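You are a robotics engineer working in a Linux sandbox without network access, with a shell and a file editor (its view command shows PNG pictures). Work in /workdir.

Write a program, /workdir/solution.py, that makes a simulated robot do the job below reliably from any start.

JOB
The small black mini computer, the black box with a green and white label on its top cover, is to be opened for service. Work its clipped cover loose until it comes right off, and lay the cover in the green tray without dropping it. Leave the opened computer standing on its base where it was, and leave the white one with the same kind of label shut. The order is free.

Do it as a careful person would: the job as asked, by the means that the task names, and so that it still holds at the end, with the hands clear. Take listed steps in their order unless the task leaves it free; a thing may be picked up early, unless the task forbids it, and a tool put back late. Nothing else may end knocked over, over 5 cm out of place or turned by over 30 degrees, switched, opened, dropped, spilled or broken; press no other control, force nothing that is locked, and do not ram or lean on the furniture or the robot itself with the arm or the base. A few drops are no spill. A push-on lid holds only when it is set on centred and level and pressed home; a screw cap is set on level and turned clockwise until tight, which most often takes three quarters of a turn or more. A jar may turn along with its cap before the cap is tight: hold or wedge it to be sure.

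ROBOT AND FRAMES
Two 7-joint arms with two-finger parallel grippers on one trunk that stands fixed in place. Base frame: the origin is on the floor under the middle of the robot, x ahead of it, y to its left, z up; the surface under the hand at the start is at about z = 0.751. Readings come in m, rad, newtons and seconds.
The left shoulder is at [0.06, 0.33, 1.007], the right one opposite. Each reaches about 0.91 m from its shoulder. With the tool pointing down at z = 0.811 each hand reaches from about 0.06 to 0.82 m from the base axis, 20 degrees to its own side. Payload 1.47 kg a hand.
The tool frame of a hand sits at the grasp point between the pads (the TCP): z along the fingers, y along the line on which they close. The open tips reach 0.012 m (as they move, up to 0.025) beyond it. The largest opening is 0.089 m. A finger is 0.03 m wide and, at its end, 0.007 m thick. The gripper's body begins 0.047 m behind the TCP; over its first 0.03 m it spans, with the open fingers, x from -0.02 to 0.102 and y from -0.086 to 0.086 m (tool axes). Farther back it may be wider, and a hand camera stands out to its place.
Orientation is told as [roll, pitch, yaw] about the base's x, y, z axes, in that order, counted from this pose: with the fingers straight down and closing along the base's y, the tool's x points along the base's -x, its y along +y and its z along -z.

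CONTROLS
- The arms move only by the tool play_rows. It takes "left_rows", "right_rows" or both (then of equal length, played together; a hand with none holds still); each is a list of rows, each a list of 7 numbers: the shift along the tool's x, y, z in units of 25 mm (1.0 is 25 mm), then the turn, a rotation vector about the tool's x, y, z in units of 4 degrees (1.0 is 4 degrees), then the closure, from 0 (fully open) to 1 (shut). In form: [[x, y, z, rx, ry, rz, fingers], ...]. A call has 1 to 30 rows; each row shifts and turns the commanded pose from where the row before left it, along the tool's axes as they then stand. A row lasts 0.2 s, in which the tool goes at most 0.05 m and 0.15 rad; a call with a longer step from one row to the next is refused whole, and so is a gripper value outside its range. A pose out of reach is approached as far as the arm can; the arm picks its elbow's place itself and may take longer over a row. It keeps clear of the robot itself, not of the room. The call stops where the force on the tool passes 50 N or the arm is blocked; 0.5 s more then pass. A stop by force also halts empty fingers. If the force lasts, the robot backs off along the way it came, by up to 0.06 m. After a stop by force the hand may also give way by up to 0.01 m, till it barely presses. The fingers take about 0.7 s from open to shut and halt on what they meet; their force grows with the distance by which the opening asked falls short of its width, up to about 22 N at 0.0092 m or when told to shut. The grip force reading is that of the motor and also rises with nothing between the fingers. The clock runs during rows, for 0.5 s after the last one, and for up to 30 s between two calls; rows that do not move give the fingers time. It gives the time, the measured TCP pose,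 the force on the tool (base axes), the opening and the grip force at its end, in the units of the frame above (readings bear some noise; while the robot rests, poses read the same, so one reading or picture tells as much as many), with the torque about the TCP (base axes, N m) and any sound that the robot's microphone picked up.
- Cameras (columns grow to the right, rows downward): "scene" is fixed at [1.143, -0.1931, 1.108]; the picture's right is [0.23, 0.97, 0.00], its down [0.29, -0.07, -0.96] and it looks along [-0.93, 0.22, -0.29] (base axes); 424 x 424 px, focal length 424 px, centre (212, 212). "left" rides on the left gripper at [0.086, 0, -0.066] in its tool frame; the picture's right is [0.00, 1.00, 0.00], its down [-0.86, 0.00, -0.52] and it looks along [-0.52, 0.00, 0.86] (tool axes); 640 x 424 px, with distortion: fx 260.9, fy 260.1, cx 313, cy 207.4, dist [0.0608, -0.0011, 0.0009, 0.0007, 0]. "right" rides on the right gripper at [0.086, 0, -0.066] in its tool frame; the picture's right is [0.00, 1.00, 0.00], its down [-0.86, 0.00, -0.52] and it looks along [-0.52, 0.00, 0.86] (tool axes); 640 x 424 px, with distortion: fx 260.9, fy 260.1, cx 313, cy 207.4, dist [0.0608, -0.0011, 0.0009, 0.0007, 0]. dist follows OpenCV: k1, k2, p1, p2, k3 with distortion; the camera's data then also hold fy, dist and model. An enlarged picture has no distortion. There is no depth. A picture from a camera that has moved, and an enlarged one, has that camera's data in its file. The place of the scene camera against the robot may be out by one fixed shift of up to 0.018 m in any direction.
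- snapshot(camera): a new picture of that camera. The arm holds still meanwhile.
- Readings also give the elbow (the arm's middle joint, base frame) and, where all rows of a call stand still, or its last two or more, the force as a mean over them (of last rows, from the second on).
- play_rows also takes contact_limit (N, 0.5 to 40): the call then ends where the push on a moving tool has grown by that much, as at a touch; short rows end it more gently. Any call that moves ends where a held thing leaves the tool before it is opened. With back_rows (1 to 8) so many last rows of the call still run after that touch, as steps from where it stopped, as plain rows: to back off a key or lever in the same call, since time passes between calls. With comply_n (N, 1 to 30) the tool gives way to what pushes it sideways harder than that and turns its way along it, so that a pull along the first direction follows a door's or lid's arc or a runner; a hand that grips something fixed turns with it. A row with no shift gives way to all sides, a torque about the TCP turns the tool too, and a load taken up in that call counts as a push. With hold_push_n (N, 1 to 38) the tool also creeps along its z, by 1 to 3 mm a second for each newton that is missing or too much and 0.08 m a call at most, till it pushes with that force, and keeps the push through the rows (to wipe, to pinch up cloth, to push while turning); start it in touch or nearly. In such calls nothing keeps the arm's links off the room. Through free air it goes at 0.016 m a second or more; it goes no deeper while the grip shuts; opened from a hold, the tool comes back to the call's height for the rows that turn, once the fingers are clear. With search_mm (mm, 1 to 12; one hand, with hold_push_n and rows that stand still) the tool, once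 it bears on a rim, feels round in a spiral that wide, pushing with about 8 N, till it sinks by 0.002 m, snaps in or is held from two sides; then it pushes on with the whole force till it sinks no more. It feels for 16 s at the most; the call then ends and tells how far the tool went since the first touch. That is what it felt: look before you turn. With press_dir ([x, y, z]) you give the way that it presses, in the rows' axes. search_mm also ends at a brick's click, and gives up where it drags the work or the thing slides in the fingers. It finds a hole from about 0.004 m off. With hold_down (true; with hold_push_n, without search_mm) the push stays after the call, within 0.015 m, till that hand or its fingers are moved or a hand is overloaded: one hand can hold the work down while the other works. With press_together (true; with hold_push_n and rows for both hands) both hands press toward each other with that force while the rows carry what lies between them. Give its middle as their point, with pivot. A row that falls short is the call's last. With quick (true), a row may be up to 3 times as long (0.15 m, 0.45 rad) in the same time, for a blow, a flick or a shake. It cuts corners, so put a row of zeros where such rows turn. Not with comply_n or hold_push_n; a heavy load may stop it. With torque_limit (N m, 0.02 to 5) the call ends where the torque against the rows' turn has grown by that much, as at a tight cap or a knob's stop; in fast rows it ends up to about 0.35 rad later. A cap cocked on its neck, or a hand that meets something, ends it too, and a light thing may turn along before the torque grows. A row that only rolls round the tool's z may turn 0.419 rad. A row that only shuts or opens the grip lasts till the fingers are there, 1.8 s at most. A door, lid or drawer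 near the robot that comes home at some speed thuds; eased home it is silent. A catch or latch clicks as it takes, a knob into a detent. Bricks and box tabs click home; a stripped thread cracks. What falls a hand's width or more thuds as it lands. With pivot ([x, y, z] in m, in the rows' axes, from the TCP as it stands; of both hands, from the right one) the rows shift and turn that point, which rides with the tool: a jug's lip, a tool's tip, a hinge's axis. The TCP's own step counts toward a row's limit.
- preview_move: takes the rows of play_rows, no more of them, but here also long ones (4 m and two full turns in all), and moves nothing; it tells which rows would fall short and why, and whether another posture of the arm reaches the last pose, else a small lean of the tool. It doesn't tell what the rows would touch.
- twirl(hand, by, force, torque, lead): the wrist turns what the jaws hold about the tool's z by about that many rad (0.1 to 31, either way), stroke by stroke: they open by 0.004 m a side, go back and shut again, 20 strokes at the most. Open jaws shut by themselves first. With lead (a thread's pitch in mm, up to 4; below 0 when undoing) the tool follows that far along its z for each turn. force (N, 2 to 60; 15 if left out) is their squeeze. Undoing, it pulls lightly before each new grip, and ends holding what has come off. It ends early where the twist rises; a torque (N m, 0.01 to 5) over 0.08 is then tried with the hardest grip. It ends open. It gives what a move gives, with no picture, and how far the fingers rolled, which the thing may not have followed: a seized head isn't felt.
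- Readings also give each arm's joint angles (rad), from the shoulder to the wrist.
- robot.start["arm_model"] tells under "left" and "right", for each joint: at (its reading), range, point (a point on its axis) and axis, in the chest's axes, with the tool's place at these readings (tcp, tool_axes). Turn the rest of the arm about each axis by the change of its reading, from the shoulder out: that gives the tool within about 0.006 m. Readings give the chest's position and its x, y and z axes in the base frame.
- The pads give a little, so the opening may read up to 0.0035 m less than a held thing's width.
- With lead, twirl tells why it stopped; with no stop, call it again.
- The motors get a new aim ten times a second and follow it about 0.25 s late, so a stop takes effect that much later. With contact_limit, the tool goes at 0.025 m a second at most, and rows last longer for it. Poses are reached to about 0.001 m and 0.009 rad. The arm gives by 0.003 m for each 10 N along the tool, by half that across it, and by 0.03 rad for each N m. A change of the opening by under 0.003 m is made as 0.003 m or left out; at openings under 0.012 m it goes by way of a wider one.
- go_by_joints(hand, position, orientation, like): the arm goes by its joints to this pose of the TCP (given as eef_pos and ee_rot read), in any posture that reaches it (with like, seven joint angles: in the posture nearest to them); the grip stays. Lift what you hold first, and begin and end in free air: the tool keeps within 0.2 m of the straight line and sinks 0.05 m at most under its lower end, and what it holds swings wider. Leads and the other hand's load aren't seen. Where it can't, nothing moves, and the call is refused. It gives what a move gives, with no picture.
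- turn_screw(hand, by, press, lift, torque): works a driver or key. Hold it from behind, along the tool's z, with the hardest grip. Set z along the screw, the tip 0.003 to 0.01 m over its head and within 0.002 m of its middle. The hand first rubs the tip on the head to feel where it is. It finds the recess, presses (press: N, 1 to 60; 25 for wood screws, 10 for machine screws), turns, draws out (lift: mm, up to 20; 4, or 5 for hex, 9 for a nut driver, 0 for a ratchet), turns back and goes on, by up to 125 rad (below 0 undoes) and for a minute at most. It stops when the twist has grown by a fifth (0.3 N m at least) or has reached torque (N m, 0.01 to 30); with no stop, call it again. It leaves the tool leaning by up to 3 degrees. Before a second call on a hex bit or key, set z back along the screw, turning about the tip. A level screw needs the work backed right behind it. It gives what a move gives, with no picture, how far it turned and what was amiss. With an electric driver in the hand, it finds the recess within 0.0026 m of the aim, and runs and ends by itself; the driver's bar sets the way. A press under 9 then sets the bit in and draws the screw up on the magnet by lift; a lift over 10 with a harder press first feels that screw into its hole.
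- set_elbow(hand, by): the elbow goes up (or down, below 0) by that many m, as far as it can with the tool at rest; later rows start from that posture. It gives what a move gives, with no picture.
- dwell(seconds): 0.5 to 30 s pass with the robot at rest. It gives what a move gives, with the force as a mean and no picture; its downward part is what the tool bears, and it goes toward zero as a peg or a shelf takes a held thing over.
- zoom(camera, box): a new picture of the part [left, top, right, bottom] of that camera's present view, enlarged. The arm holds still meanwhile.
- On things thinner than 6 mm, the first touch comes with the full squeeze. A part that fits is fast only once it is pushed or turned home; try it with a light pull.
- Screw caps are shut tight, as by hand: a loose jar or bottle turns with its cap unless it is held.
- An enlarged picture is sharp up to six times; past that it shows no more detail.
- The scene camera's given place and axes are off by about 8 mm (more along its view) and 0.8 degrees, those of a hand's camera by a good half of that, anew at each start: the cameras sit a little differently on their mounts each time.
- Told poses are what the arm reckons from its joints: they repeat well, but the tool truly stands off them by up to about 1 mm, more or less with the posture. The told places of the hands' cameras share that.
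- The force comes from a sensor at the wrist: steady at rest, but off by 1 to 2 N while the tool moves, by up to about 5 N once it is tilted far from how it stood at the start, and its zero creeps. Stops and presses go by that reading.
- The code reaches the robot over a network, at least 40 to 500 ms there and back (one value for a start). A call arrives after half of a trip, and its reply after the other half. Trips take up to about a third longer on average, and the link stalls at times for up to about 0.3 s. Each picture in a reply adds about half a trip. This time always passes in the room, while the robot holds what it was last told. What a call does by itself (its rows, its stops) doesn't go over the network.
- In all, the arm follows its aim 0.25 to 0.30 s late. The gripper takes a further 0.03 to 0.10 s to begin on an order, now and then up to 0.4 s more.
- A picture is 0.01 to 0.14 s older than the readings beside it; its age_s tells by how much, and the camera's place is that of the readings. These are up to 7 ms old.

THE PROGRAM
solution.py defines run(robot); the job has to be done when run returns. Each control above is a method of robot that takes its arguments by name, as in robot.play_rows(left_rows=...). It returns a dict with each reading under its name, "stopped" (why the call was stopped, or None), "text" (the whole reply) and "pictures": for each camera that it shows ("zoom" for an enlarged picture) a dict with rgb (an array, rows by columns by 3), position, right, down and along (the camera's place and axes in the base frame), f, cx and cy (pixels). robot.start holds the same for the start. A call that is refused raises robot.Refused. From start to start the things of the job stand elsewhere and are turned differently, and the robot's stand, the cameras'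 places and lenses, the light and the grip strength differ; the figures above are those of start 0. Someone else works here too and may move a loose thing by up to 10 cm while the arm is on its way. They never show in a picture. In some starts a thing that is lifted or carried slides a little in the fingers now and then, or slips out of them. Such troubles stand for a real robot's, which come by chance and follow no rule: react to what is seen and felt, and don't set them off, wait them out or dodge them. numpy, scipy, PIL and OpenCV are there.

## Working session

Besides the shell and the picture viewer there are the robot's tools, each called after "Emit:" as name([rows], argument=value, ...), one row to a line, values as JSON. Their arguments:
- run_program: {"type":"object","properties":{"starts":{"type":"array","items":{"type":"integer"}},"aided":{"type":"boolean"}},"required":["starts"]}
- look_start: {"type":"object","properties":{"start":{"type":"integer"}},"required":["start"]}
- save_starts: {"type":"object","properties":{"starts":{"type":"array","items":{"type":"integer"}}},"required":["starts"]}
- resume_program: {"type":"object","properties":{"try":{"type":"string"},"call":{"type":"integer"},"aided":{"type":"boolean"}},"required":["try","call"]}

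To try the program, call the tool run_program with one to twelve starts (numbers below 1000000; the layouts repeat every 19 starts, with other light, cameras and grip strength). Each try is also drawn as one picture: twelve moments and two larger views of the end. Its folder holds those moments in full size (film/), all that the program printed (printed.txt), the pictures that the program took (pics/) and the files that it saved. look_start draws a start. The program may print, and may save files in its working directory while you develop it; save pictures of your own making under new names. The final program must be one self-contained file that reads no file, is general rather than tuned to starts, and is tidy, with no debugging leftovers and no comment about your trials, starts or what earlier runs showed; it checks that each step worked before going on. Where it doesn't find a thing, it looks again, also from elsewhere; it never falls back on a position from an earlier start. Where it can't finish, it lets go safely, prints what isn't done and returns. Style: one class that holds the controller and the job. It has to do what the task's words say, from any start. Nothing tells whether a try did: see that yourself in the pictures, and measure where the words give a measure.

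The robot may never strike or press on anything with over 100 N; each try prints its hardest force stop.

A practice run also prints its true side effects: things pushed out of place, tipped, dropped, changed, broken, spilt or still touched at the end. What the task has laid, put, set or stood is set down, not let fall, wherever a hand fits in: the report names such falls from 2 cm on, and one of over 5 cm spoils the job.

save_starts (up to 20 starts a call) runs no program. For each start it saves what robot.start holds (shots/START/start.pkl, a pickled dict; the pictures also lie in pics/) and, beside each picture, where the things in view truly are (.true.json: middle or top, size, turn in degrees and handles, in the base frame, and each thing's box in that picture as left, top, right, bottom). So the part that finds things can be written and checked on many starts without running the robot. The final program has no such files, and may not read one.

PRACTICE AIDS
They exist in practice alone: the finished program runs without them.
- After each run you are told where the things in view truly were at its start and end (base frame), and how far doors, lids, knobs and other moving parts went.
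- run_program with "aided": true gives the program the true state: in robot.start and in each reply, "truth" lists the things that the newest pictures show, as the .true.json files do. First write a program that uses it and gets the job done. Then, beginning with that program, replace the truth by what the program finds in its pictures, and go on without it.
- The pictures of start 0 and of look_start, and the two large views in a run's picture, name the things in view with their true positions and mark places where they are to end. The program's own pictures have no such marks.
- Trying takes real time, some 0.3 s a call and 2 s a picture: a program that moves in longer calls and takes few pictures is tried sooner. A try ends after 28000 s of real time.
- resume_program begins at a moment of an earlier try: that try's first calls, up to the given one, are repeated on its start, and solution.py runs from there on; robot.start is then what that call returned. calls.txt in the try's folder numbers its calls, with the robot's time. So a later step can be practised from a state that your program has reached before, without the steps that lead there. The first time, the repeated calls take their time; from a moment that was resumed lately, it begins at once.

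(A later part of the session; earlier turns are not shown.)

Emit:
run_program(starts=[2100,2120,2140,2160,2180,2200,2220,2240,2260])

```text
start 2100: the program ran to its end; ended at 157 s after 92 calls; force stops 0; side effects: none; picture: runs/027_start2100/film.png
truly, at the start (base frame, m): black mini computer middle [0.632, 0.17, 0.762], turned 0.0 degrees; black computer lid middle [0.632, 0.17, 0.774], turned 0.0 degrees; green dice tray top [0.473, -0.191, 0.753], turned 25.0 degrees; water can cap middle [0.472, 0.401, 0.926], turned 21.0 degrees; green dice tray middle [0.473, -0.191, 0.765], turned -65.0 degrees; water can middle [0.472, 0.401, 0.841], turned 21.0 degrees; small heat-tinted plate middle [0.527, 0.226, 0.753], turned -30.0 degrees; green stick miner middle [0.554, 0.161, 0.759], turned 0.0 degrees; bare miner board fan middle [0.593, 0.263, 0.779], turned to 0.0 degrees (shut 0.0, open 360.0); blued backup plate middle [0.544, 0.266, 0.753], turned 8.0 degrees; bench dust brush middle [0.615, -0.2, 0.766], turned 90.0 degrees; square blank backup plate middle [0.542, 0.306, 0.753], turned 8.0 degrees; white computer lid middle [0.58, 0.077, 0.774], turned 3.0 degrees; bare miner board middle [0.614, 0.263, 0.769], turned 13.0 degrees; white mini computer middle [0.58, 0.077, 0.762], turned 3.0 degrees; white chip card middle [0.588, 0.352, 0.751], turned 9.0 degrees
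truly, at the end (base frame, m): black mini computer middle [0.631, 0.169, 0.762], turned -1.0 degrees; black computer lid middle [0.474, -0.191, 0.757], turned -52.0 degrees; green dice tray top [0.473, -0.191, 0.753], turned 25.0 degrees; bench dust brush middle [0.615, -0.2, 0.766], turned 90.0 degrees; spare backup plate middle [0.686, -0.159, 0.755], turned 0.0 degrees; yellow washer tray middle [0.71, -0.25, 0.757], turned 0.0 degrees; spare backup plate middle [0.734, -0.159, 0.755], turned 2.0 degrees; spare washer middle [0.71, -0.266, 0.754], turned 17.0 degrees; grey plate tray middle [0.71, -0.135, 0.757], turned 0.0 degrees; spare washer middle [0.741, -0.266, 0.754], turned 34.0 degrees; spare backup plate middle [0.686, -0.111, 0.755], turned 4.0 degrees; automatic centre punch middle [0.817, -0.195, 0.758], turned 0.0 degrees; water can cap middle [0.472, 0.401, 0.926], turned 21.0 degrees; steel punching block middle [0.82, -0.12, 0.761], turned 0.0 degrees; centre punch tip middle [0.877, -0.195, 0.758], slid to -0.0 (shut 0.0, open 0.012); green dice tray middle [0.473, -0.191, 0.765], turned -65.0 degrees
truly, parts that move: bare miner board fan turns from 0 (shut) to 360 (open) degrees: 0 at the start, 0 to 0 on the way, 0 at the end; cased miner fan turns from 0 (shut) to 360 (open) degrees: 0 at the start, 0 to 0 on the way, 0 at the end; miner board reset button slides from 0 (shut) to 0 (open) mm: -0 at the start, -0 to -0 on the way, -0 at the end; miner board page button slides from 0 (shut) to 0 (open) mm: -0 at the start, -0 to -0 on the way, -0 at the end; node power button slides from 0 (shut) to 1 (open) mm: -0 at the start, -0 to -0 on the way, -0 at the end; centre punch tip slides from 0 (shut) to 12 (open) mm: -0 at the start, -0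 to -0 on the way, -0 at the end
Done: take the cover off
Done: lay the cover in the tray
Done: set the opened computer back
Done: clear the hands

start 2120: the program ran to its end; ended at 154 s after 92 calls; force stops 0; side effects: none; picture: runs/027_start2120/film.png
truly, at the start (base frame, m): black mini computer middle [0.633, 0.219, 0.762], turned 0.0 degrees; black computer lid middle [0.633, 0.219, 0.774], turned 0.0 degrees; green dice tray top [0.491, -0.136, 0.753], turned 4.0 degrees; water can cap middle [0.473, 0.451, 0.926], turned 21.0 degrees; small heat-tinted plate middle [0.527, 0.276, 0.753], turned -30.0 degrees; bare miner board fan middle [0.593, 0.313, 0.779], turned to 0.0 degrees (shut 0.0, open 360.0); blued backup plate middle [0.544, 0.315, 0.753], turned 8.0 degrees; green stick miner middle [0.554, 0.211, 0.759], turned 0.0 degrees; water can middle [0.473, 0.451, 0.841], turned 21.0 degrees; black server memory card middle [0.59, 0.219, 0.755], turned -90.0 degrees; square blank backup plate middle [0.542, 0.356, 0.753], turned 8.0 degrees; bare miner board middle [0.614, 0.313, 0.769], turned 13.0 degrees; white computer lid middle [0.58, 0.127, 0.774], turned 3.0 degrees; red server memory card middle [0.538, 0.124, 0.755], turned -87.0 degrees; white mini computer middle [0.58, 0.127, 0.762], turned 3.0 degrees; green dice tray middle [0.491, -0.136, 0.765], turned -86.0 degrees
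truly, at the end (base frame, m): black mini computer middle [0.632, 0.22, 0.762], turned 0.0 degrees; black computer lid middle [0.49, -0.134, 0.757], turned -47.0 degrees; green dice tray top [0.491, -0.136, 0.753], turned 4.0 degrees; spare washer middle [0.71, -0.184, 0.754], turned 68.0 degrees; yellow washer tray middle [0.71, -0.2, 0.757], turned 0.0 degrees; spare washer middle [0.679, -0.184, 0.754], turned 51.0 degrees; spare backup plate middle [0.734, -0.109, 0.755], turned 2.0 degrees; spare backup plate middle [0.686, -0.109, 0.755], turned 0.0 degrees; spare washer middle [0.679, -0.216, 0.754], turned 0.0 degrees; bench dust brush middle [0.615, -0.15, 0.766], turned 90.0 degrees; grey plate tray middle [0.71, -0.085, 0.757], turned 0.0 degrees; automatic centre punch middle [0.817, -0.145, 0.758], turned 0.0 degrees; spare backup plate middle [0.686, -0.061, 0.755], turned 4.0 degrees; steel punching block middle [0.82, -0.07, 0.761], turned 0.0 degrees; centre punch tip middle [0.877, -0.145, 0.758], slid to -0.0 (shut 0.0, open 0.012); node power button middle [0.654, 0.058, 0.771], slid to -0.0 (shut 0.0, open 0.001)
truly, parts that move: bare miner board fan turns from 0 (shut) to 360 (open) degrees: 0 at the start, 0 to 0 on the way, 0 at the end; cased miner fan turns from 0 (shut) to 360 (open) degrees: 0 at the start, 0 to 0 on the way, 0 at the end; miner board reset button slides from 0 (shut) to 0 (open) mm: -0 at the start, -0 to -0 on the way, -0 at the end; miner board page button slides from 0 (shut) to 0 (open) mm: -0 at the start, -0 to -0 on the way, -0 at the end; node power button slides from 0 (shut) to 1 (open) mm: -0 at the start, -0 to -0 on the way, -0 at the end; centre punch tip slides from 0 (shut) to 12 (open) mm: -0 at the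 start, -0 to -0 on the way, -0 at the end
Done: take the cover off
Done: lay the cover in the tray
Done: set the opened computer back
Done: clear the hands

start 2140: the program ran to its end; ended at 150 s after 92 calls; force stops 0; side effects: none; picture: runs/027_start2140/film.png
truly, at the start (base frame, m): black mini computer middle [0.582, 0.12, 0.762], turned 0.0 degrees; black computer lid middle [0.582, 0.12, 0.774], turned 0.0 degrees; green dice tray top [0.428, -0.223, 0.753], turned -138.0 degrees; water can cap middle [0.422, 0.351, 0.926], turned 21.0 degrees; bare miner board fan middle [0.543, 0.213, 0.779], turned to 0.0 degrees (shut 0.0, open 360.0); water can middle [0.422, 0.351, 0.841], turned 21.0 degrees; bare miner board middle [0.564, 0.213, 0.769], turned 13.0 degrees; blued backup plate middle [0.494, 0.216, 0.753], turned 8.0 degrees; small heat-tinted plate middle [0.477, 0.176, 0.753], turned -30.0 degrees; square blank backup plate middle [0.492, 0.256, 0.753], turned 8.0 degrees; black server memory card middle [0.54, 0.12, 0.755], turned -90.0 degrees; cased miner fan middle [0.639, 0.256, 0.784], turned to 0.0 degrees (shut 0.0, open 360.0); green stick miner middle [0.504, 0.111, 0.759], turned 0.0 degrees; white chip card middle [0.538, 0.302, 0.751], turned 9.0 degrees; green dice tray middle [0.428, -0.223, 0.765], turned 132.0 degrees; white computer lid middle [0.53, 0.027, 0.774], turned 3.0 degrees
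truly, at the end (base frame, m): black mini computer middle [0.581, 0.119, 0.762], turned 0.0 degrees; black computer lid middle [0.426, -0.219, 0.757], turned -57.0 degrees; green dice tray top [0.428, -0.223, 0.753], turned -138.0 degrees; bench dust brush middle [0.565, -0.25, 0.766], turned 90.0 degrees; spare backup plate middle [0.636, -0.209, 0.755], turned 0.0 degrees; spare washer middle [0.629, -0.284, 0.754], turned 51.0 degrees; grey plate tray middle [0.66, -0.185, 0.757], turned 0.0 degrees; spare backup plate middle [0.684, -0.209, 0.755], turned 2.0 degrees; spare backup plate middle [0.636, -0.161, 0.755], turned 4.0 degrees; spare washer middle [0.66, -0.284, 0.754], turned 68.0 degrees; yellow washer tray middle [0.66, -0.3, 0.757], turned 0.0 degrees; spare washer middle [0.629, -0.316, 0.754], turned 0.0 degrees; water can cap middle [0.422, 0.351, 0.926], turned 21.0 degrees; spare washer middle [0.691, -0.284, 0.754], turned 85.0 degrees; spare washer middle [0.66, -0.316, 0.754], turned 17.0 degrees; spare washer middle [0.691, -0.316, 0.754], turned 34.0 degrees
truly, parts that move: bare miner board fan turns from 0 (shut) to 360 (open) degrees: 0 at the start, 0 to 0 on the way, 0 at the end; cased miner fan turns from 0 (shut) to 360 (open) degrees: 0 at the start, 0 to 0 on the way, 0 at the end; miner board reset button slides from 0 (shut) to 0 (open) mm: -0 at the start, -0 to -0 on the way, -0 at the end; miner board page button slides from 0 (shut) to 0 (open) mm: -0 at the start, -0 to -0 on the way, -0 at the end; node power button slides from 0 (shut) to 1 (open) mm: -0 at the start, -0 to -0 on the way, -0 at the end
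Done: take the cover off
Done: lay the cover in the tray
Done: set the opened computer back
Done: clear the hands

start 2160: the program ran to its end; ended at 153 s after 92 calls; force stops 0; side effects: none; picture: runs/027_start2160/film.png
truly, at the start (base frame, m): black mini computer middle [0.682, 0.17, 0.762], turned 0.0 degrees; black computer lid middle [0.682, 0.17, 0.774], turned 0.0 degrees; green dice tray top [0.521, -0.159, 0.753], turned 164.0 degrees; water can cap middle [0.522, 0.401, 0.926], turned 21.0 degrees; water can middle [0.522, 0.401, 0.841], turned 21.0 degrees; small heat-tinted plate middle [0.577, 0.226, 0.753], turned -30.0 degrees; blued backup plate middle [0.594, 0.266, 0.753], turned 8.0 degrees; square blank backup plate middle [0.592, 0.306, 0.753], turned 8.0 degrees; bare miner board fan middle [0.643, 0.263, 0.779], turned to 0.0 degrees (shut 0.0, open 360.0); green dice tray middle [0.521, -0.159, 0.765], turned 74.0 degrees; bare miner board middle [0.664, 0.264, 0.769], turned 13.0 degrees; green stick miner middle [0.604, 0.161, 0.759], turned 0.0 degrees; white chip card middle [0.638, 0.352, 0.751], turned 9.0 degrees; red server memory card middle [0.588, 0.075, 0.755], turned -87.0 degrees; white computer lid middle [0.63, 0.077, 0.774], turned 3.0 degrees; white mini computer middle [0.63, 0.077, 0.762], turned 3.0 degrees
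truly, at the end (base frame, m): black mini computer middle [0.682, 0.169, 0.762], turned 0.0 degrees; black computer lid middle [0.519, -0.157, 0.757], turned -47.0 degrees; green dice tray top [0.521, -0.159, 0.753], turned 164.0 degrees; bench dust brush middle [0.665, -0.2, 0.766], turned 90.0 degrees; yellow washer tray middle [0.76, -0.25, 0.757], turned 0.0 degrees; spare backup plate middle [0.736, -0.159, 0.755], turned 0.0 degrees; spare washer middle [0.791, -0.234, 0.754], turned 85.0 degrees; spare backup plate middle [0.784, -0.159, 0.755], turned 2.0 degrees; grey plate tray middle [0.76, -0.135, 0.757], turned 0.0 degrees; spare backup plate middle [0.736, -0.111, 0.755], turned 4.0 degrees; automatic centre punch middle [0.867, -0.195, 0.758], turned 0.0 degrees; steel punching block middle [0.87, -0.12, 0.761], turned 0.0 degrees; centre punch tip middle [0.927, -0.195, 0.758], slid to -0.0 (shut 0.0, open 0.012); green dice tray middle [0.521, -0.159, 0.765], turned 74.0 degrees; node power button middle [0.704, 0.009, 0.771], slid to -0.0 (shut 0.0, open 0.001); water can middle [0.522, 0.401, 0.841], turned 21.0 degrees
truly, parts that move: bare miner board fan turns from 0 (shut) to 360 (open) degrees: 0 at the start, 0 to 0 on the way, 0 at the end; cased miner fan turns from 0 (shut) to 360 (open) degrees: 0 at the start, 0 to 0 on the way, 0 at the end; miner board reset button slides from 0 (shut) to 0 (open) mm: -0 at the start, -0 to -0 on the way, -0 at the end; miner board page button slides from 0 (shut) to 0 (open) mm: -0 at the start, -0 to -0 on the way, -0 at the end; node power button slides from 0 (shut) to 1 (open) mm: -0 at the start, -0 to -0 on the way, -0 at the end; centre punch tip slides from 0 (shut) to 12 (open) mm: -0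 at the start, -0 to -0 on the way, -0 at the end
Done: take the cover off
Done: lay the cover in the tray
Done: set the opened computer back
Done: clear the hands

start 2180: the program ran to its end; ended at 142 s after 92 calls; force stops 0; side effects: none; picture: runs/027_start2180/film.png
truly, at the start (base frame, m): black mini computer middle [0.632, 0.12, 0.762], turned 0.0 degrees; black computer lid middle [0.632, 0.12, 0.774], turned 0.0 degrees; green dice tray top [0.466, -0.231, 0.753], turned -173.0 degrees; water can cap middle [0.472, 0.351, 0.926], turned 21.0 degrees; water can middle [0.472, 0.351, 0.841], turned 21.0 degrees; bare miner board fan middle [0.593, 0.213, 0.779], turned to 0.0 degrees (shut 0.0, open 360.0); blued backup plate middle [0.544, 0.216, 0.753], turned 8.0 degrees; small heat-tinted plate middle [0.527, 0.176, 0.753], turned -30.0 degrees; square blank backup plate middle [0.542, 0.256, 0.753], turned 8.0 degrees; bare miner board middle [0.614, 0.213, 0.769], turned 13.0 degrees; white chip card middle [0.588, 0.302, 0.751], turned 9.0 degrees; green stick miner middle [0.554, 0.111, 0.759], turned 0.0 degrees; black server memory card middle [0.59, 0.12, 0.755], turned -90.0 degrees; green dice tray middle [0.466, -0.231, 0.765], turned 97.0 degrees; cased miner fan middle [0.689, 0.256, 0.784], turned to 0.0 degrees (shut 0.0, open 360.0); white computer lid middle [0.58, 0.027, 0.774], turned 3.0 degrees
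truly, at the end (base frame, m): black mini computer middle [0.631, 0.119, 0.762], turned 0.0 degrees; black computer lid middle [0.468, -0.232, 0.757], turned -54.0 degrees; green dice tray top [0.466, -0.231, 0.753], turned -173.0 degrees; bench dust brush middle [0.615, -0.25, 0.766], turned 90.0 degrees; spare backup plate middle [0.686, -0.209, 0.755], turned 0.0 degrees; yellow washer tray middle [0.71, -0.3, 0.757], turned 0.0 degrees; spare backup plate middle [0.734, -0.209, 0.755], turned 2.0 degrees; grey plate tray middle [0.71, -0.185, 0.757], turned 0.0 degrees; spare backup plate middle [0.686, -0.161, 0.755], turned 4.0 degrees; spare washer middle [0.741, -0.284, 0.754], turned 85.0 degrees; automatic centre punch middle [0.817, -0.245, 0.758], turned 0.0 degrees; steel punching block middle [0.82, -0.17, 0.761], turned 0.0 degrees; green dice tray middle [0.466, -0.231, 0.765], turned 97.0 degrees; water can middle [0.472, 0.351, 0.841], turned 21.0 degrees; centre punch tip middle [0.877, -0.245, 0.758], slid to -0.0 (shut 0.0, open 0.012); bare miner board fan middle [0.593, 0.213, 0.779], turned to 0.0 degrees (shut 0.0, open 360.0)
truly, parts that move: bare miner board fan turns from 0 (shut) to 360 (open) degrees: 0 at the start, 0 to 0 on the way, 0 at the end; cased miner fan turns from 0 (shut) to 360 (open) degrees: 0 at the start, 0 to 0 on the way, 0 at the end; miner board reset button slides from 0 (shut) to 0 (open) mm: -0 at the start, -0 to -0 on the way, -0 at the end; miner board page button slides from 0 (shut) to 0 (open) mm: -0 at the start, -0 to -0 on the way, -0 at the end; node power button slides from 0 (shut) to 1 (open) mm: -0 at the start, -0 to -0 on the way, -0 at the end; centre punch tip slides from 0 (shut) to 12 (open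) mm: -0 at the start, -0 to -0 on the way, -0 at the end
Done: take the cover off
Done: lay the cover in the tray
Done: set the opened computer back
Done: clear the hands

start 2200: the program ran to its end; ended at 148 s after 94 calls; force stops 0; side effects: none; picture: runs/027_start2200/film.png
truly, at the start (base frame, m): black mini computer middle [0.583, 0.219, 0.762], turned 0.0 degrees; black computer lid middle [0.583, 0.219, 0.774], turned 0.0 degrees; green dice tray top [0.413, -0.11, 0.753], turned -5.0 degrees; water can cap middle [0.423, 0.451, 0.926], turned 21.0 degrees; water can middle [0.423, 0.451, 0.841], turned 21.0 degrees; bare miner board fan middle [0.543, 0.313, 0.779], turned to 0.0 degrees (shut 0.0, open 360.0); white chip card middle [0.538, 0.402, 0.751], turned 9.0 degrees; cased miner fan middle [0.639, 0.355, 0.784], turned to 0.0 degrees (shut 0.0, open 360.0); square blank backup plate middle [0.492, 0.356, 0.753], turned 8.0 degrees; bare miner board middle [0.564, 0.313, 0.769], turned 13.0 degrees; green dice tray middle [0.413, -0.11, 0.765], turned -95.0 degrees; stamped washer middle [0.556, 0.476, 0.752], turned 20.0 degrees; blued backup plate middle [0.494, 0.315, 0.753], turned 8.0 degrees; grey signer memory card middle [0.59, 0.49, 0.755], turned -91.0 degrees; cased miner middle [0.66, 0.362, 0.772], turned 15.0 degrees; bench dust brush middle [0.565, -0.15, 0.766], turned 90.0 degrees
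truly, at the end (base frame, m): black mini computer middle [0.581, 0.219, 0.762], turned 0.0 degrees; black computer lid middle [0.412, -0.109, 0.757], turned -52.0 degrees; green dice tray top [0.413, -0.11, 0.753], turned -5.0 degrees; spare backup plate middle [0.684, -0.109, 0.755], turned 2.0 degrees; grey plate tray middle [0.66, -0.085, 0.757], turned 0.0 degrees; automatic centre punch middle [0.767, -0.145, 0.758], turned 0.0 degrees; bench dust brush middle [0.565, -0.15, 0.766], turned 90.0 degrees; spare backup plate middle [0.636, -0.061, 0.755], turned 4.0 degrees; steel punching block middle [0.77, -0.07, 0.761], turned 0.0 degrees; centre punch tip middle [0.827, -0.145, 0.758], slid to -0.0 (shut 0.0, open 0.012); water can cap middle [0.423, 0.451, 0.926], turned 21.0 degrees; white computer lid middle [0.53, 0.127, 0.774], turned 3.0 degrees; green stick miner middle [0.504, 0.211, 0.759], turned 0.0 degrees; bare miner board fan middle [0.543, 0.313, 0.779], turned to 0.0 degrees (shut 0.0, open 360.0); grey node computer middle [0.663, 0.107, 0.772], turned -2.0 degrees; white mini computer middle [0.53, 0.127, 0.762], turned 3.0 degrees
truly, parts that move: bare miner board fan turns from 0 (shut) to 360 (open) degrees: 0 at the start, 0 to 0 on the way, 0 at the end; cased miner fan turns from 0 (shut) to 360 (open) degrees: 0 at the start, 0 to 0 on the way, 0 at the end; node power button slides from 0 (shut) to 1 (open) mm: -0 at the start, -0 to -0 on the way, -0 at the end; miner board reset button slides from 0 (shut) to 0 (open) mm: -0 at the start, -0 to -0 on the way, -0 at the end; miner board page button slides from 0 (shut) to 0 (open) mm: -0 at the start, -0 to -0 on the way, -0 at the end; centre punch tip slides from 0 (shut) to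 12 (open) mm: -0 at the start, -0 to -0 on the way, -0 at the end
Done: take the cover off
Done: lay the cover in the tray
Done: set the opened computer back
Done: clear the hands

start 2220: the program ran to its end; ended at 160 s after 96 calls; force stops 0; side effects: none; picture: runs/027_start2220/film.png
truly, at the start (base frame, m): black mini computer middle [0.683, 0.169, 0.762], turned 0.0 degrees; black computer lid middle [0.683, 0.169, 0.774], turned 0.0 degrees; green dice tray top [0.534, -0.242, 0.753], turned 55.0 degrees; water can cap middle [0.523, 0.401, 0.926], turned 21.0 degrees; water can middle [0.523, 0.401, 0.841], turned 21.0 degrees; small heat-tinted plate middle [0.577, 0.226, 0.753], turned -30.0 degrees; blued backup plate middle [0.594, 0.265, 0.753], turned 8.0 degrees; square blank backup plate middle [0.592, 0.306, 0.753], turned 8.0 degrees; bare miner board fan middle [0.643, 0.263, 0.779], turned to 0.0 degrees (shut 0.0, open 360.0); green stick miner middle [0.604, 0.161, 0.759], turned 0.0 degrees; bare miner board middle [0.664, 0.263, 0.769], turned 13.0 degrees; white chip card middle [0.638, 0.352, 0.751], turned 9.0 degrees; red server memory card middle [0.588, 0.074, 0.755], turned -87.0 degrees; white computer lid middle [0.63, 0.077, 0.774], turned 3.0 degrees; white mini computer middle [0.63, 0.077, 0.762], turned 3.0 degrees; cased miner fan middle [0.739, 0.305, 0.784], turned to 0.0 degrees (shut 0.0, open 360.0)
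truly, at the end (base frame, m): black mini computer middle [0.681, 0.169, 0.762], turned 0.0 degrees; black computer lid middle [0.534, -0.246, 0.757], turned -50.0 degrees; green dice tray top [0.534, -0.243, 0.753], turned 55.0 degrees; bench dust brush middle [0.665, -0.2, 0.766], turned 90.0 degrees; spare washer middle [0.729, -0.234, 0.754], turned 51.0 degrees; spare washer middle [0.76, -0.234, 0.754], turned 68.0 degrees; yellow washer tray middle [0.76, -0.25, 0.757], turned 0.0 degrees; spare washer middle [0.729, -0.266, 0.754], turned 0.0 degrees; spare washer middle [0.76, -0.266, 0.754], turned 17.0 degrees; spare backup plate middle [0.736, -0.159, 0.755], turned 0.0 degrees; spare washer middle [0.791, -0.234, 0.754], turned 85.0 degrees; spare washer middle [0.791, -0.266, 0.754], turned 34.0 degrees; spare backup plate middle [0.784, -0.159, 0.755], turned 2.0 degrees; grey plate tray middle [0.76, -0.135, 0.757], turned 0.0 degrees; spare backup plate middle [0.736, -0.111, 0.755], turned 4.0 degrees; automatic centre punch middle [0.867, -0.195, 0.758], turned 0.0 degrees
truly, parts that move: bare miner board fan turns from 0 (shut) to 360 (open) degrees: 0 at the start, 0 to 0 on the way, 0 at the end; cased miner fan turns from 0 (shut) to 360 (open) degrees: 0 at the start, 0 to 0 on the way, 0 at the end; miner board reset button slides from 0 (shut) to 0 (open) mm: -0 at the start, -0 to -0 on the way, -0 at the end; miner board page button slides from 0 (shut) to 0 (open) mm: -0 at the start, -0 to -0 on the way, -0 at the end; node power button slides from 0 (shut) to 1 (open) mm: -0 at the start, -0 to -0 on the way, -0 at the end
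Done: take the cover off
Done: lay the cover in the tray
Done: set the opened computer back
Done: clear the hands

start 2240: the program ran to its end; ended at 149 s after 92 calls; force stops 0; side effects: none; picture: runs/027_start2240/film.png
truly, at the start (base frame, m): black mini computer middle [0.632, 0.12, 0.762], turned 0.0 degrees; black computer lid middle [0.632, 0.12, 0.774], turned 0.0 degrees; green dice tray top [0.501, -0.224, 0.753], turned 169.0 degrees; water can cap middle [0.472, 0.351, 0.926], turned 21.0 degrees; green dice tray middle [0.501, -0.224, 0.765], turned 79.0 degrees; bench dust brush middle [0.615, -0.25, 0.766], turned 90.0 degrees; water can middle [0.472, 0.351, 0.841], turned 21.0 degrees; small heat-tinted plate middle [0.527, 0.176, 0.753], turned -30.0 degrees; blued backup plate middle [0.544, 0.216, 0.753], turned 8.0 degrees; bare miner board fan middle [0.593, 0.213, 0.779], turned to 0.0 degrees (shut 0.0, open 360.0); square blank backup plate middle [0.542, 0.256, 0.753], turned 8.0 degrees; green stick miner middle [0.554, 0.111, 0.759], turned 0.0 degrees; spare washer middle [0.679, -0.284, 0.754], turned 51.0 degrees; spare backup plate middle [0.686, -0.209, 0.755], turned 0.0 degrees; spare washer middle [0.679, -0.316, 0.754], turned 0.0 degrees; bare miner board middle [0.614, 0.213, 0.769], turned 13.0 degrees
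truly, at the end (base frame, m): black mini computer middle [0.631, 0.119, 0.762], turned 0.0 degrees; black computer lid middle [0.5, -0.223, 0.757], turned -51.0 degrees; green dice tray top [0.501, -0.224, 0.753], turned 169.0 degrees; bench dust brush middle [0.615, -0.25, 0.766], turned 90.0 degrees; spare backup plate middle [0.686, -0.209, 0.755], turned 0.0 degrees; spare washer middle [0.679, -0.284, 0.754], turned 51.0 degrees; yellow washer tray middle [0.71, -0.3, 0.757], turned 0.0 degrees; spare washer middle [0.679, -0.316, 0.754], turned 0.0 degrees; spare backup plate middle [0.734, -0.209, 0.755], turned 2.0 degrees; grey plate tray middle [0.71, -0.185, 0.757], turned 0.0 degrees; spare washer middle [0.741, -0.284, 0.754], turned 85.0 degrees; spare backup plate middle [0.686, -0.161, 0.755], turned 4.0 degrees; automatic centre punch middle [0.817, -0.245, 0.758], turned 0.0 degrees; green dice tray middle [0.501, -0.224, 0.765], turned 79.0 degrees; steel punching block middle [0.82, -0.17, 0.761], turned 0.0 degrees; water can middle [0.472, 0.351, 0.841], turned 21.0 degrees
truly, parts that move: bare miner board fan turns from 0 (shut) to 360 (open) degrees: 0 at the start, 0 to 0 on the way, 0 at the end; cased miner fan turns from 0 (shut) to 360 (open) degrees: 0 at the start, 0 to 0 on the way, 0 at the end; node power button slides from 0 (shut) to 1 (open) mm: -0 at the start, -0 to -0 on the way, -0 at the end; miner board reset button slides from 0 (shut) to 0 (open) mm: -0 at the start, -0 to -0 on the way, -0 at the end; miner board page button slides from 0 (shut) to 0 (open) mm: -0 at the start, -0 to -0 on the way, -0 at the end
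Done: take the cover off
Done: lay the cover in the tray
Done: set the opened computer back
Done: clear the hands

start 2260: the program ran to its end; ended at 158 s after 95 calls; force stops 0; side effects: none; picture: runs/027_start2260/film.png
truly, at the start (base frame, m): black mini computer middle [0.682, 0.12, 0.762], turned 0.0 degrees; black computer lid middle [0.682, 0.12, 0.774], turned 0.0 degrees; green dice tray top [0.521, -0.251, 0.753], turned -16.0 degrees; water can cap middle [0.522, 0.351, 0.926], turned 21.0 degrees; water can middle [0.522, 0.351, 0.841], turned 21.0 degrees; bare miner board fan middle [0.643, 0.213, 0.779], turned to 0.0 degrees (shut 0.0, open 360.0); bench dust brush middle [0.665, -0.25, 0.766], turned 90.0 degrees; blued backup plate middle [0.594, 0.216, 0.753], turned 8.0 degrees; small heat-tinted plate middle [0.577, 0.176, 0.753], turned -30.0 degrees; square blank backup plate middle [0.592, 0.256, 0.753], turned 8.0 degrees; bare miner board middle [0.664, 0.214, 0.769], turned 13.0 degrees; green dice tray middle [0.521, -0.251, 0.765], turned -106.0 degrees; black server memory card middle [0.64, 0.12, 0.755], turned -90.0 degrees; green stick miner middle [0.604, 0.111, 0.759], turned 0.0 degrees; white chip card middle [0.638, 0.302, 0.751], turned 9.0 degrees; spare washer middle [0.729, -0.284, 0.754], turned 51.0 degrees
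truly, at the end (base frame, m): black mini computer middle [0.682, 0.12, 0.762], turned 0.0 degrees; black computer lid middle [0.522, -0.253, 0.757], turned -52.0 degrees; bench dust brush middle [0.665, -0.25, 0.766], turned 90.0 degrees; water can cap middle [0.522, 0.351, 0.926], turned 21.0 degrees; spare backup plate middle [0.736, -0.209, 0.755], turned 0.0 degrees; spare washer middle [0.729, -0.316, 0.754], turned 0.0 degrees; spare washer middle [0.76, -0.284, 0.754], turned 68.0 degrees; yellow washer tray middle [0.76, -0.3, 0.757], turned 0.0 degrees; spare washer middle [0.76, -0.316, 0.754], turned 17.0 degrees; spare washer middle [0.791, -0.284, 0.754], turned 85.0 degrees; spare backup plate middle [0.784, -0.209, 0.755], turned 2.0 degrees; grey plate tray middle [0.76, -0.185, 0.757], turned 0.0 degrees; spare washer middle [0.791, -0.316, 0.754], turned 34.0 degrees; spare backup plate middle [0.736, -0.161, 0.755], turned 4.0 degrees; automatic centre punch middle [0.867, -0.245, 0.758], turned 0.0 degrees; green dice tray middle [0.521, -0.251, 0.765], turned -106.0 degrees
truly, parts that move: bare miner board fan turns from 0 (shut) to 360 (open) degrees: 0 at the start, 0 to 0 on the way, 0 at the end; cased miner fan turns from 0 (shut) to 360 (open) degrees: 0 at the start, 0 to 0 on the way, 0 at the end; node power button slides from 0 (shut) to 1 (open) mm: -0 at the start, -0 to -0 on the way, -0 at the end; miner board reset button slides from 0 (shut) to 0 (open) mm: -0 at the start, -0 to -0 on the way, -0 at the end; miner board page button slides from 0 (shut) to 0 (open) mm: -0 at the start, -0 to -0 on the way, -0 at the end
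Done: take the cover off
Done: lay the cover in the tray
Done: set the opened computer back
Done: clear the hands
```

```bash
cd /workdir && python - <<'E'
from PIL import Image, ImageDraw
import glob
ds=sorted(glob.glob('runs/026_*')+glob.glob('runs/027_*'))
W=Image.new('RGB',(1600,1000))
for k,d in enumerate(ds):
    im=Image.open(sorted(glob.glob(d+'/film/*.png'))[-1]).crop((120,200,520,400)).convert('RGB')
    ImageDraw.Draw(im).text((4,4),d.split('start')[1],fill=(255,255,0))
    W.paste(im,(400*(k%4),200*(k//4)))
W.save('/tmp/v.png'); print(len(ds))
E
md5sum solution.py runs/026_start1900/solution.py runs/027_start2260/solution.py; cat runs/02[67]_*/printed.txt | sort | uniq -c
```

```text
19
b14389da3d0b3d3abfdd9cf8c1cb31d8  solution.py
b14389da3d0b3d3abfdd9cf8c1cb31d8  runs/026_start1900/solution.py
b14389da3d0b3d3abfdd9cf8c1cb31d8  runs/027_start2260/solution.py
     19 Done: clear the hands
     19 Done: lay the cover in the tray
     19 Done: set the opened computer back
     19 Done: take the cover off
```

View /tmp/v.png

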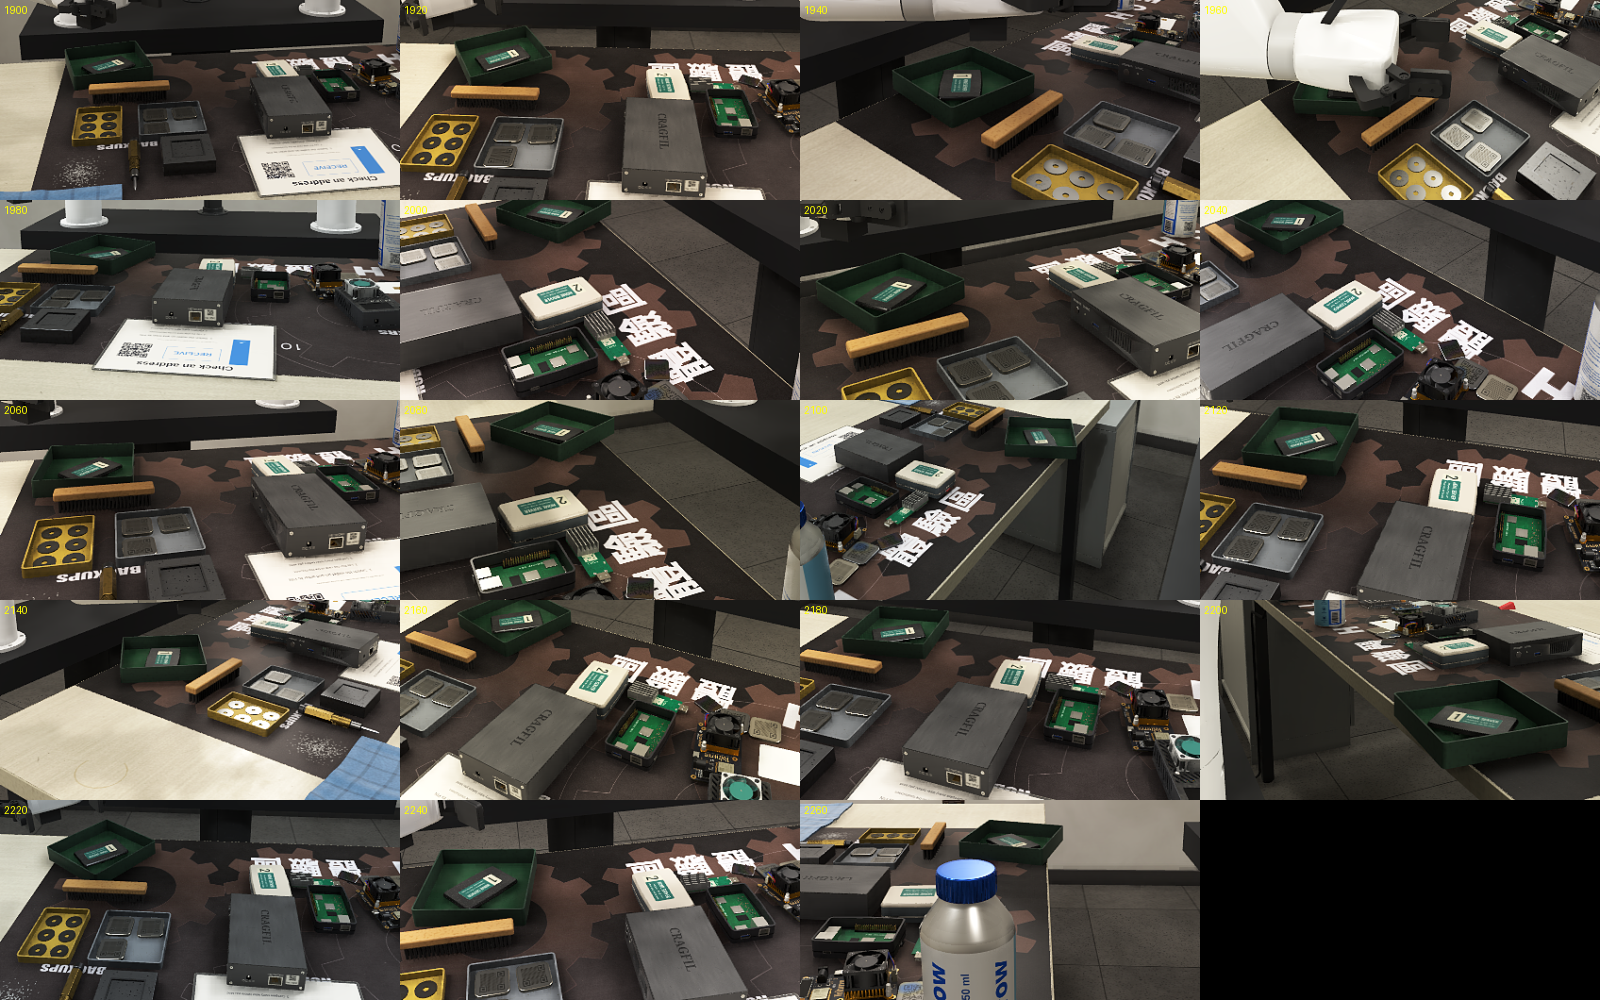

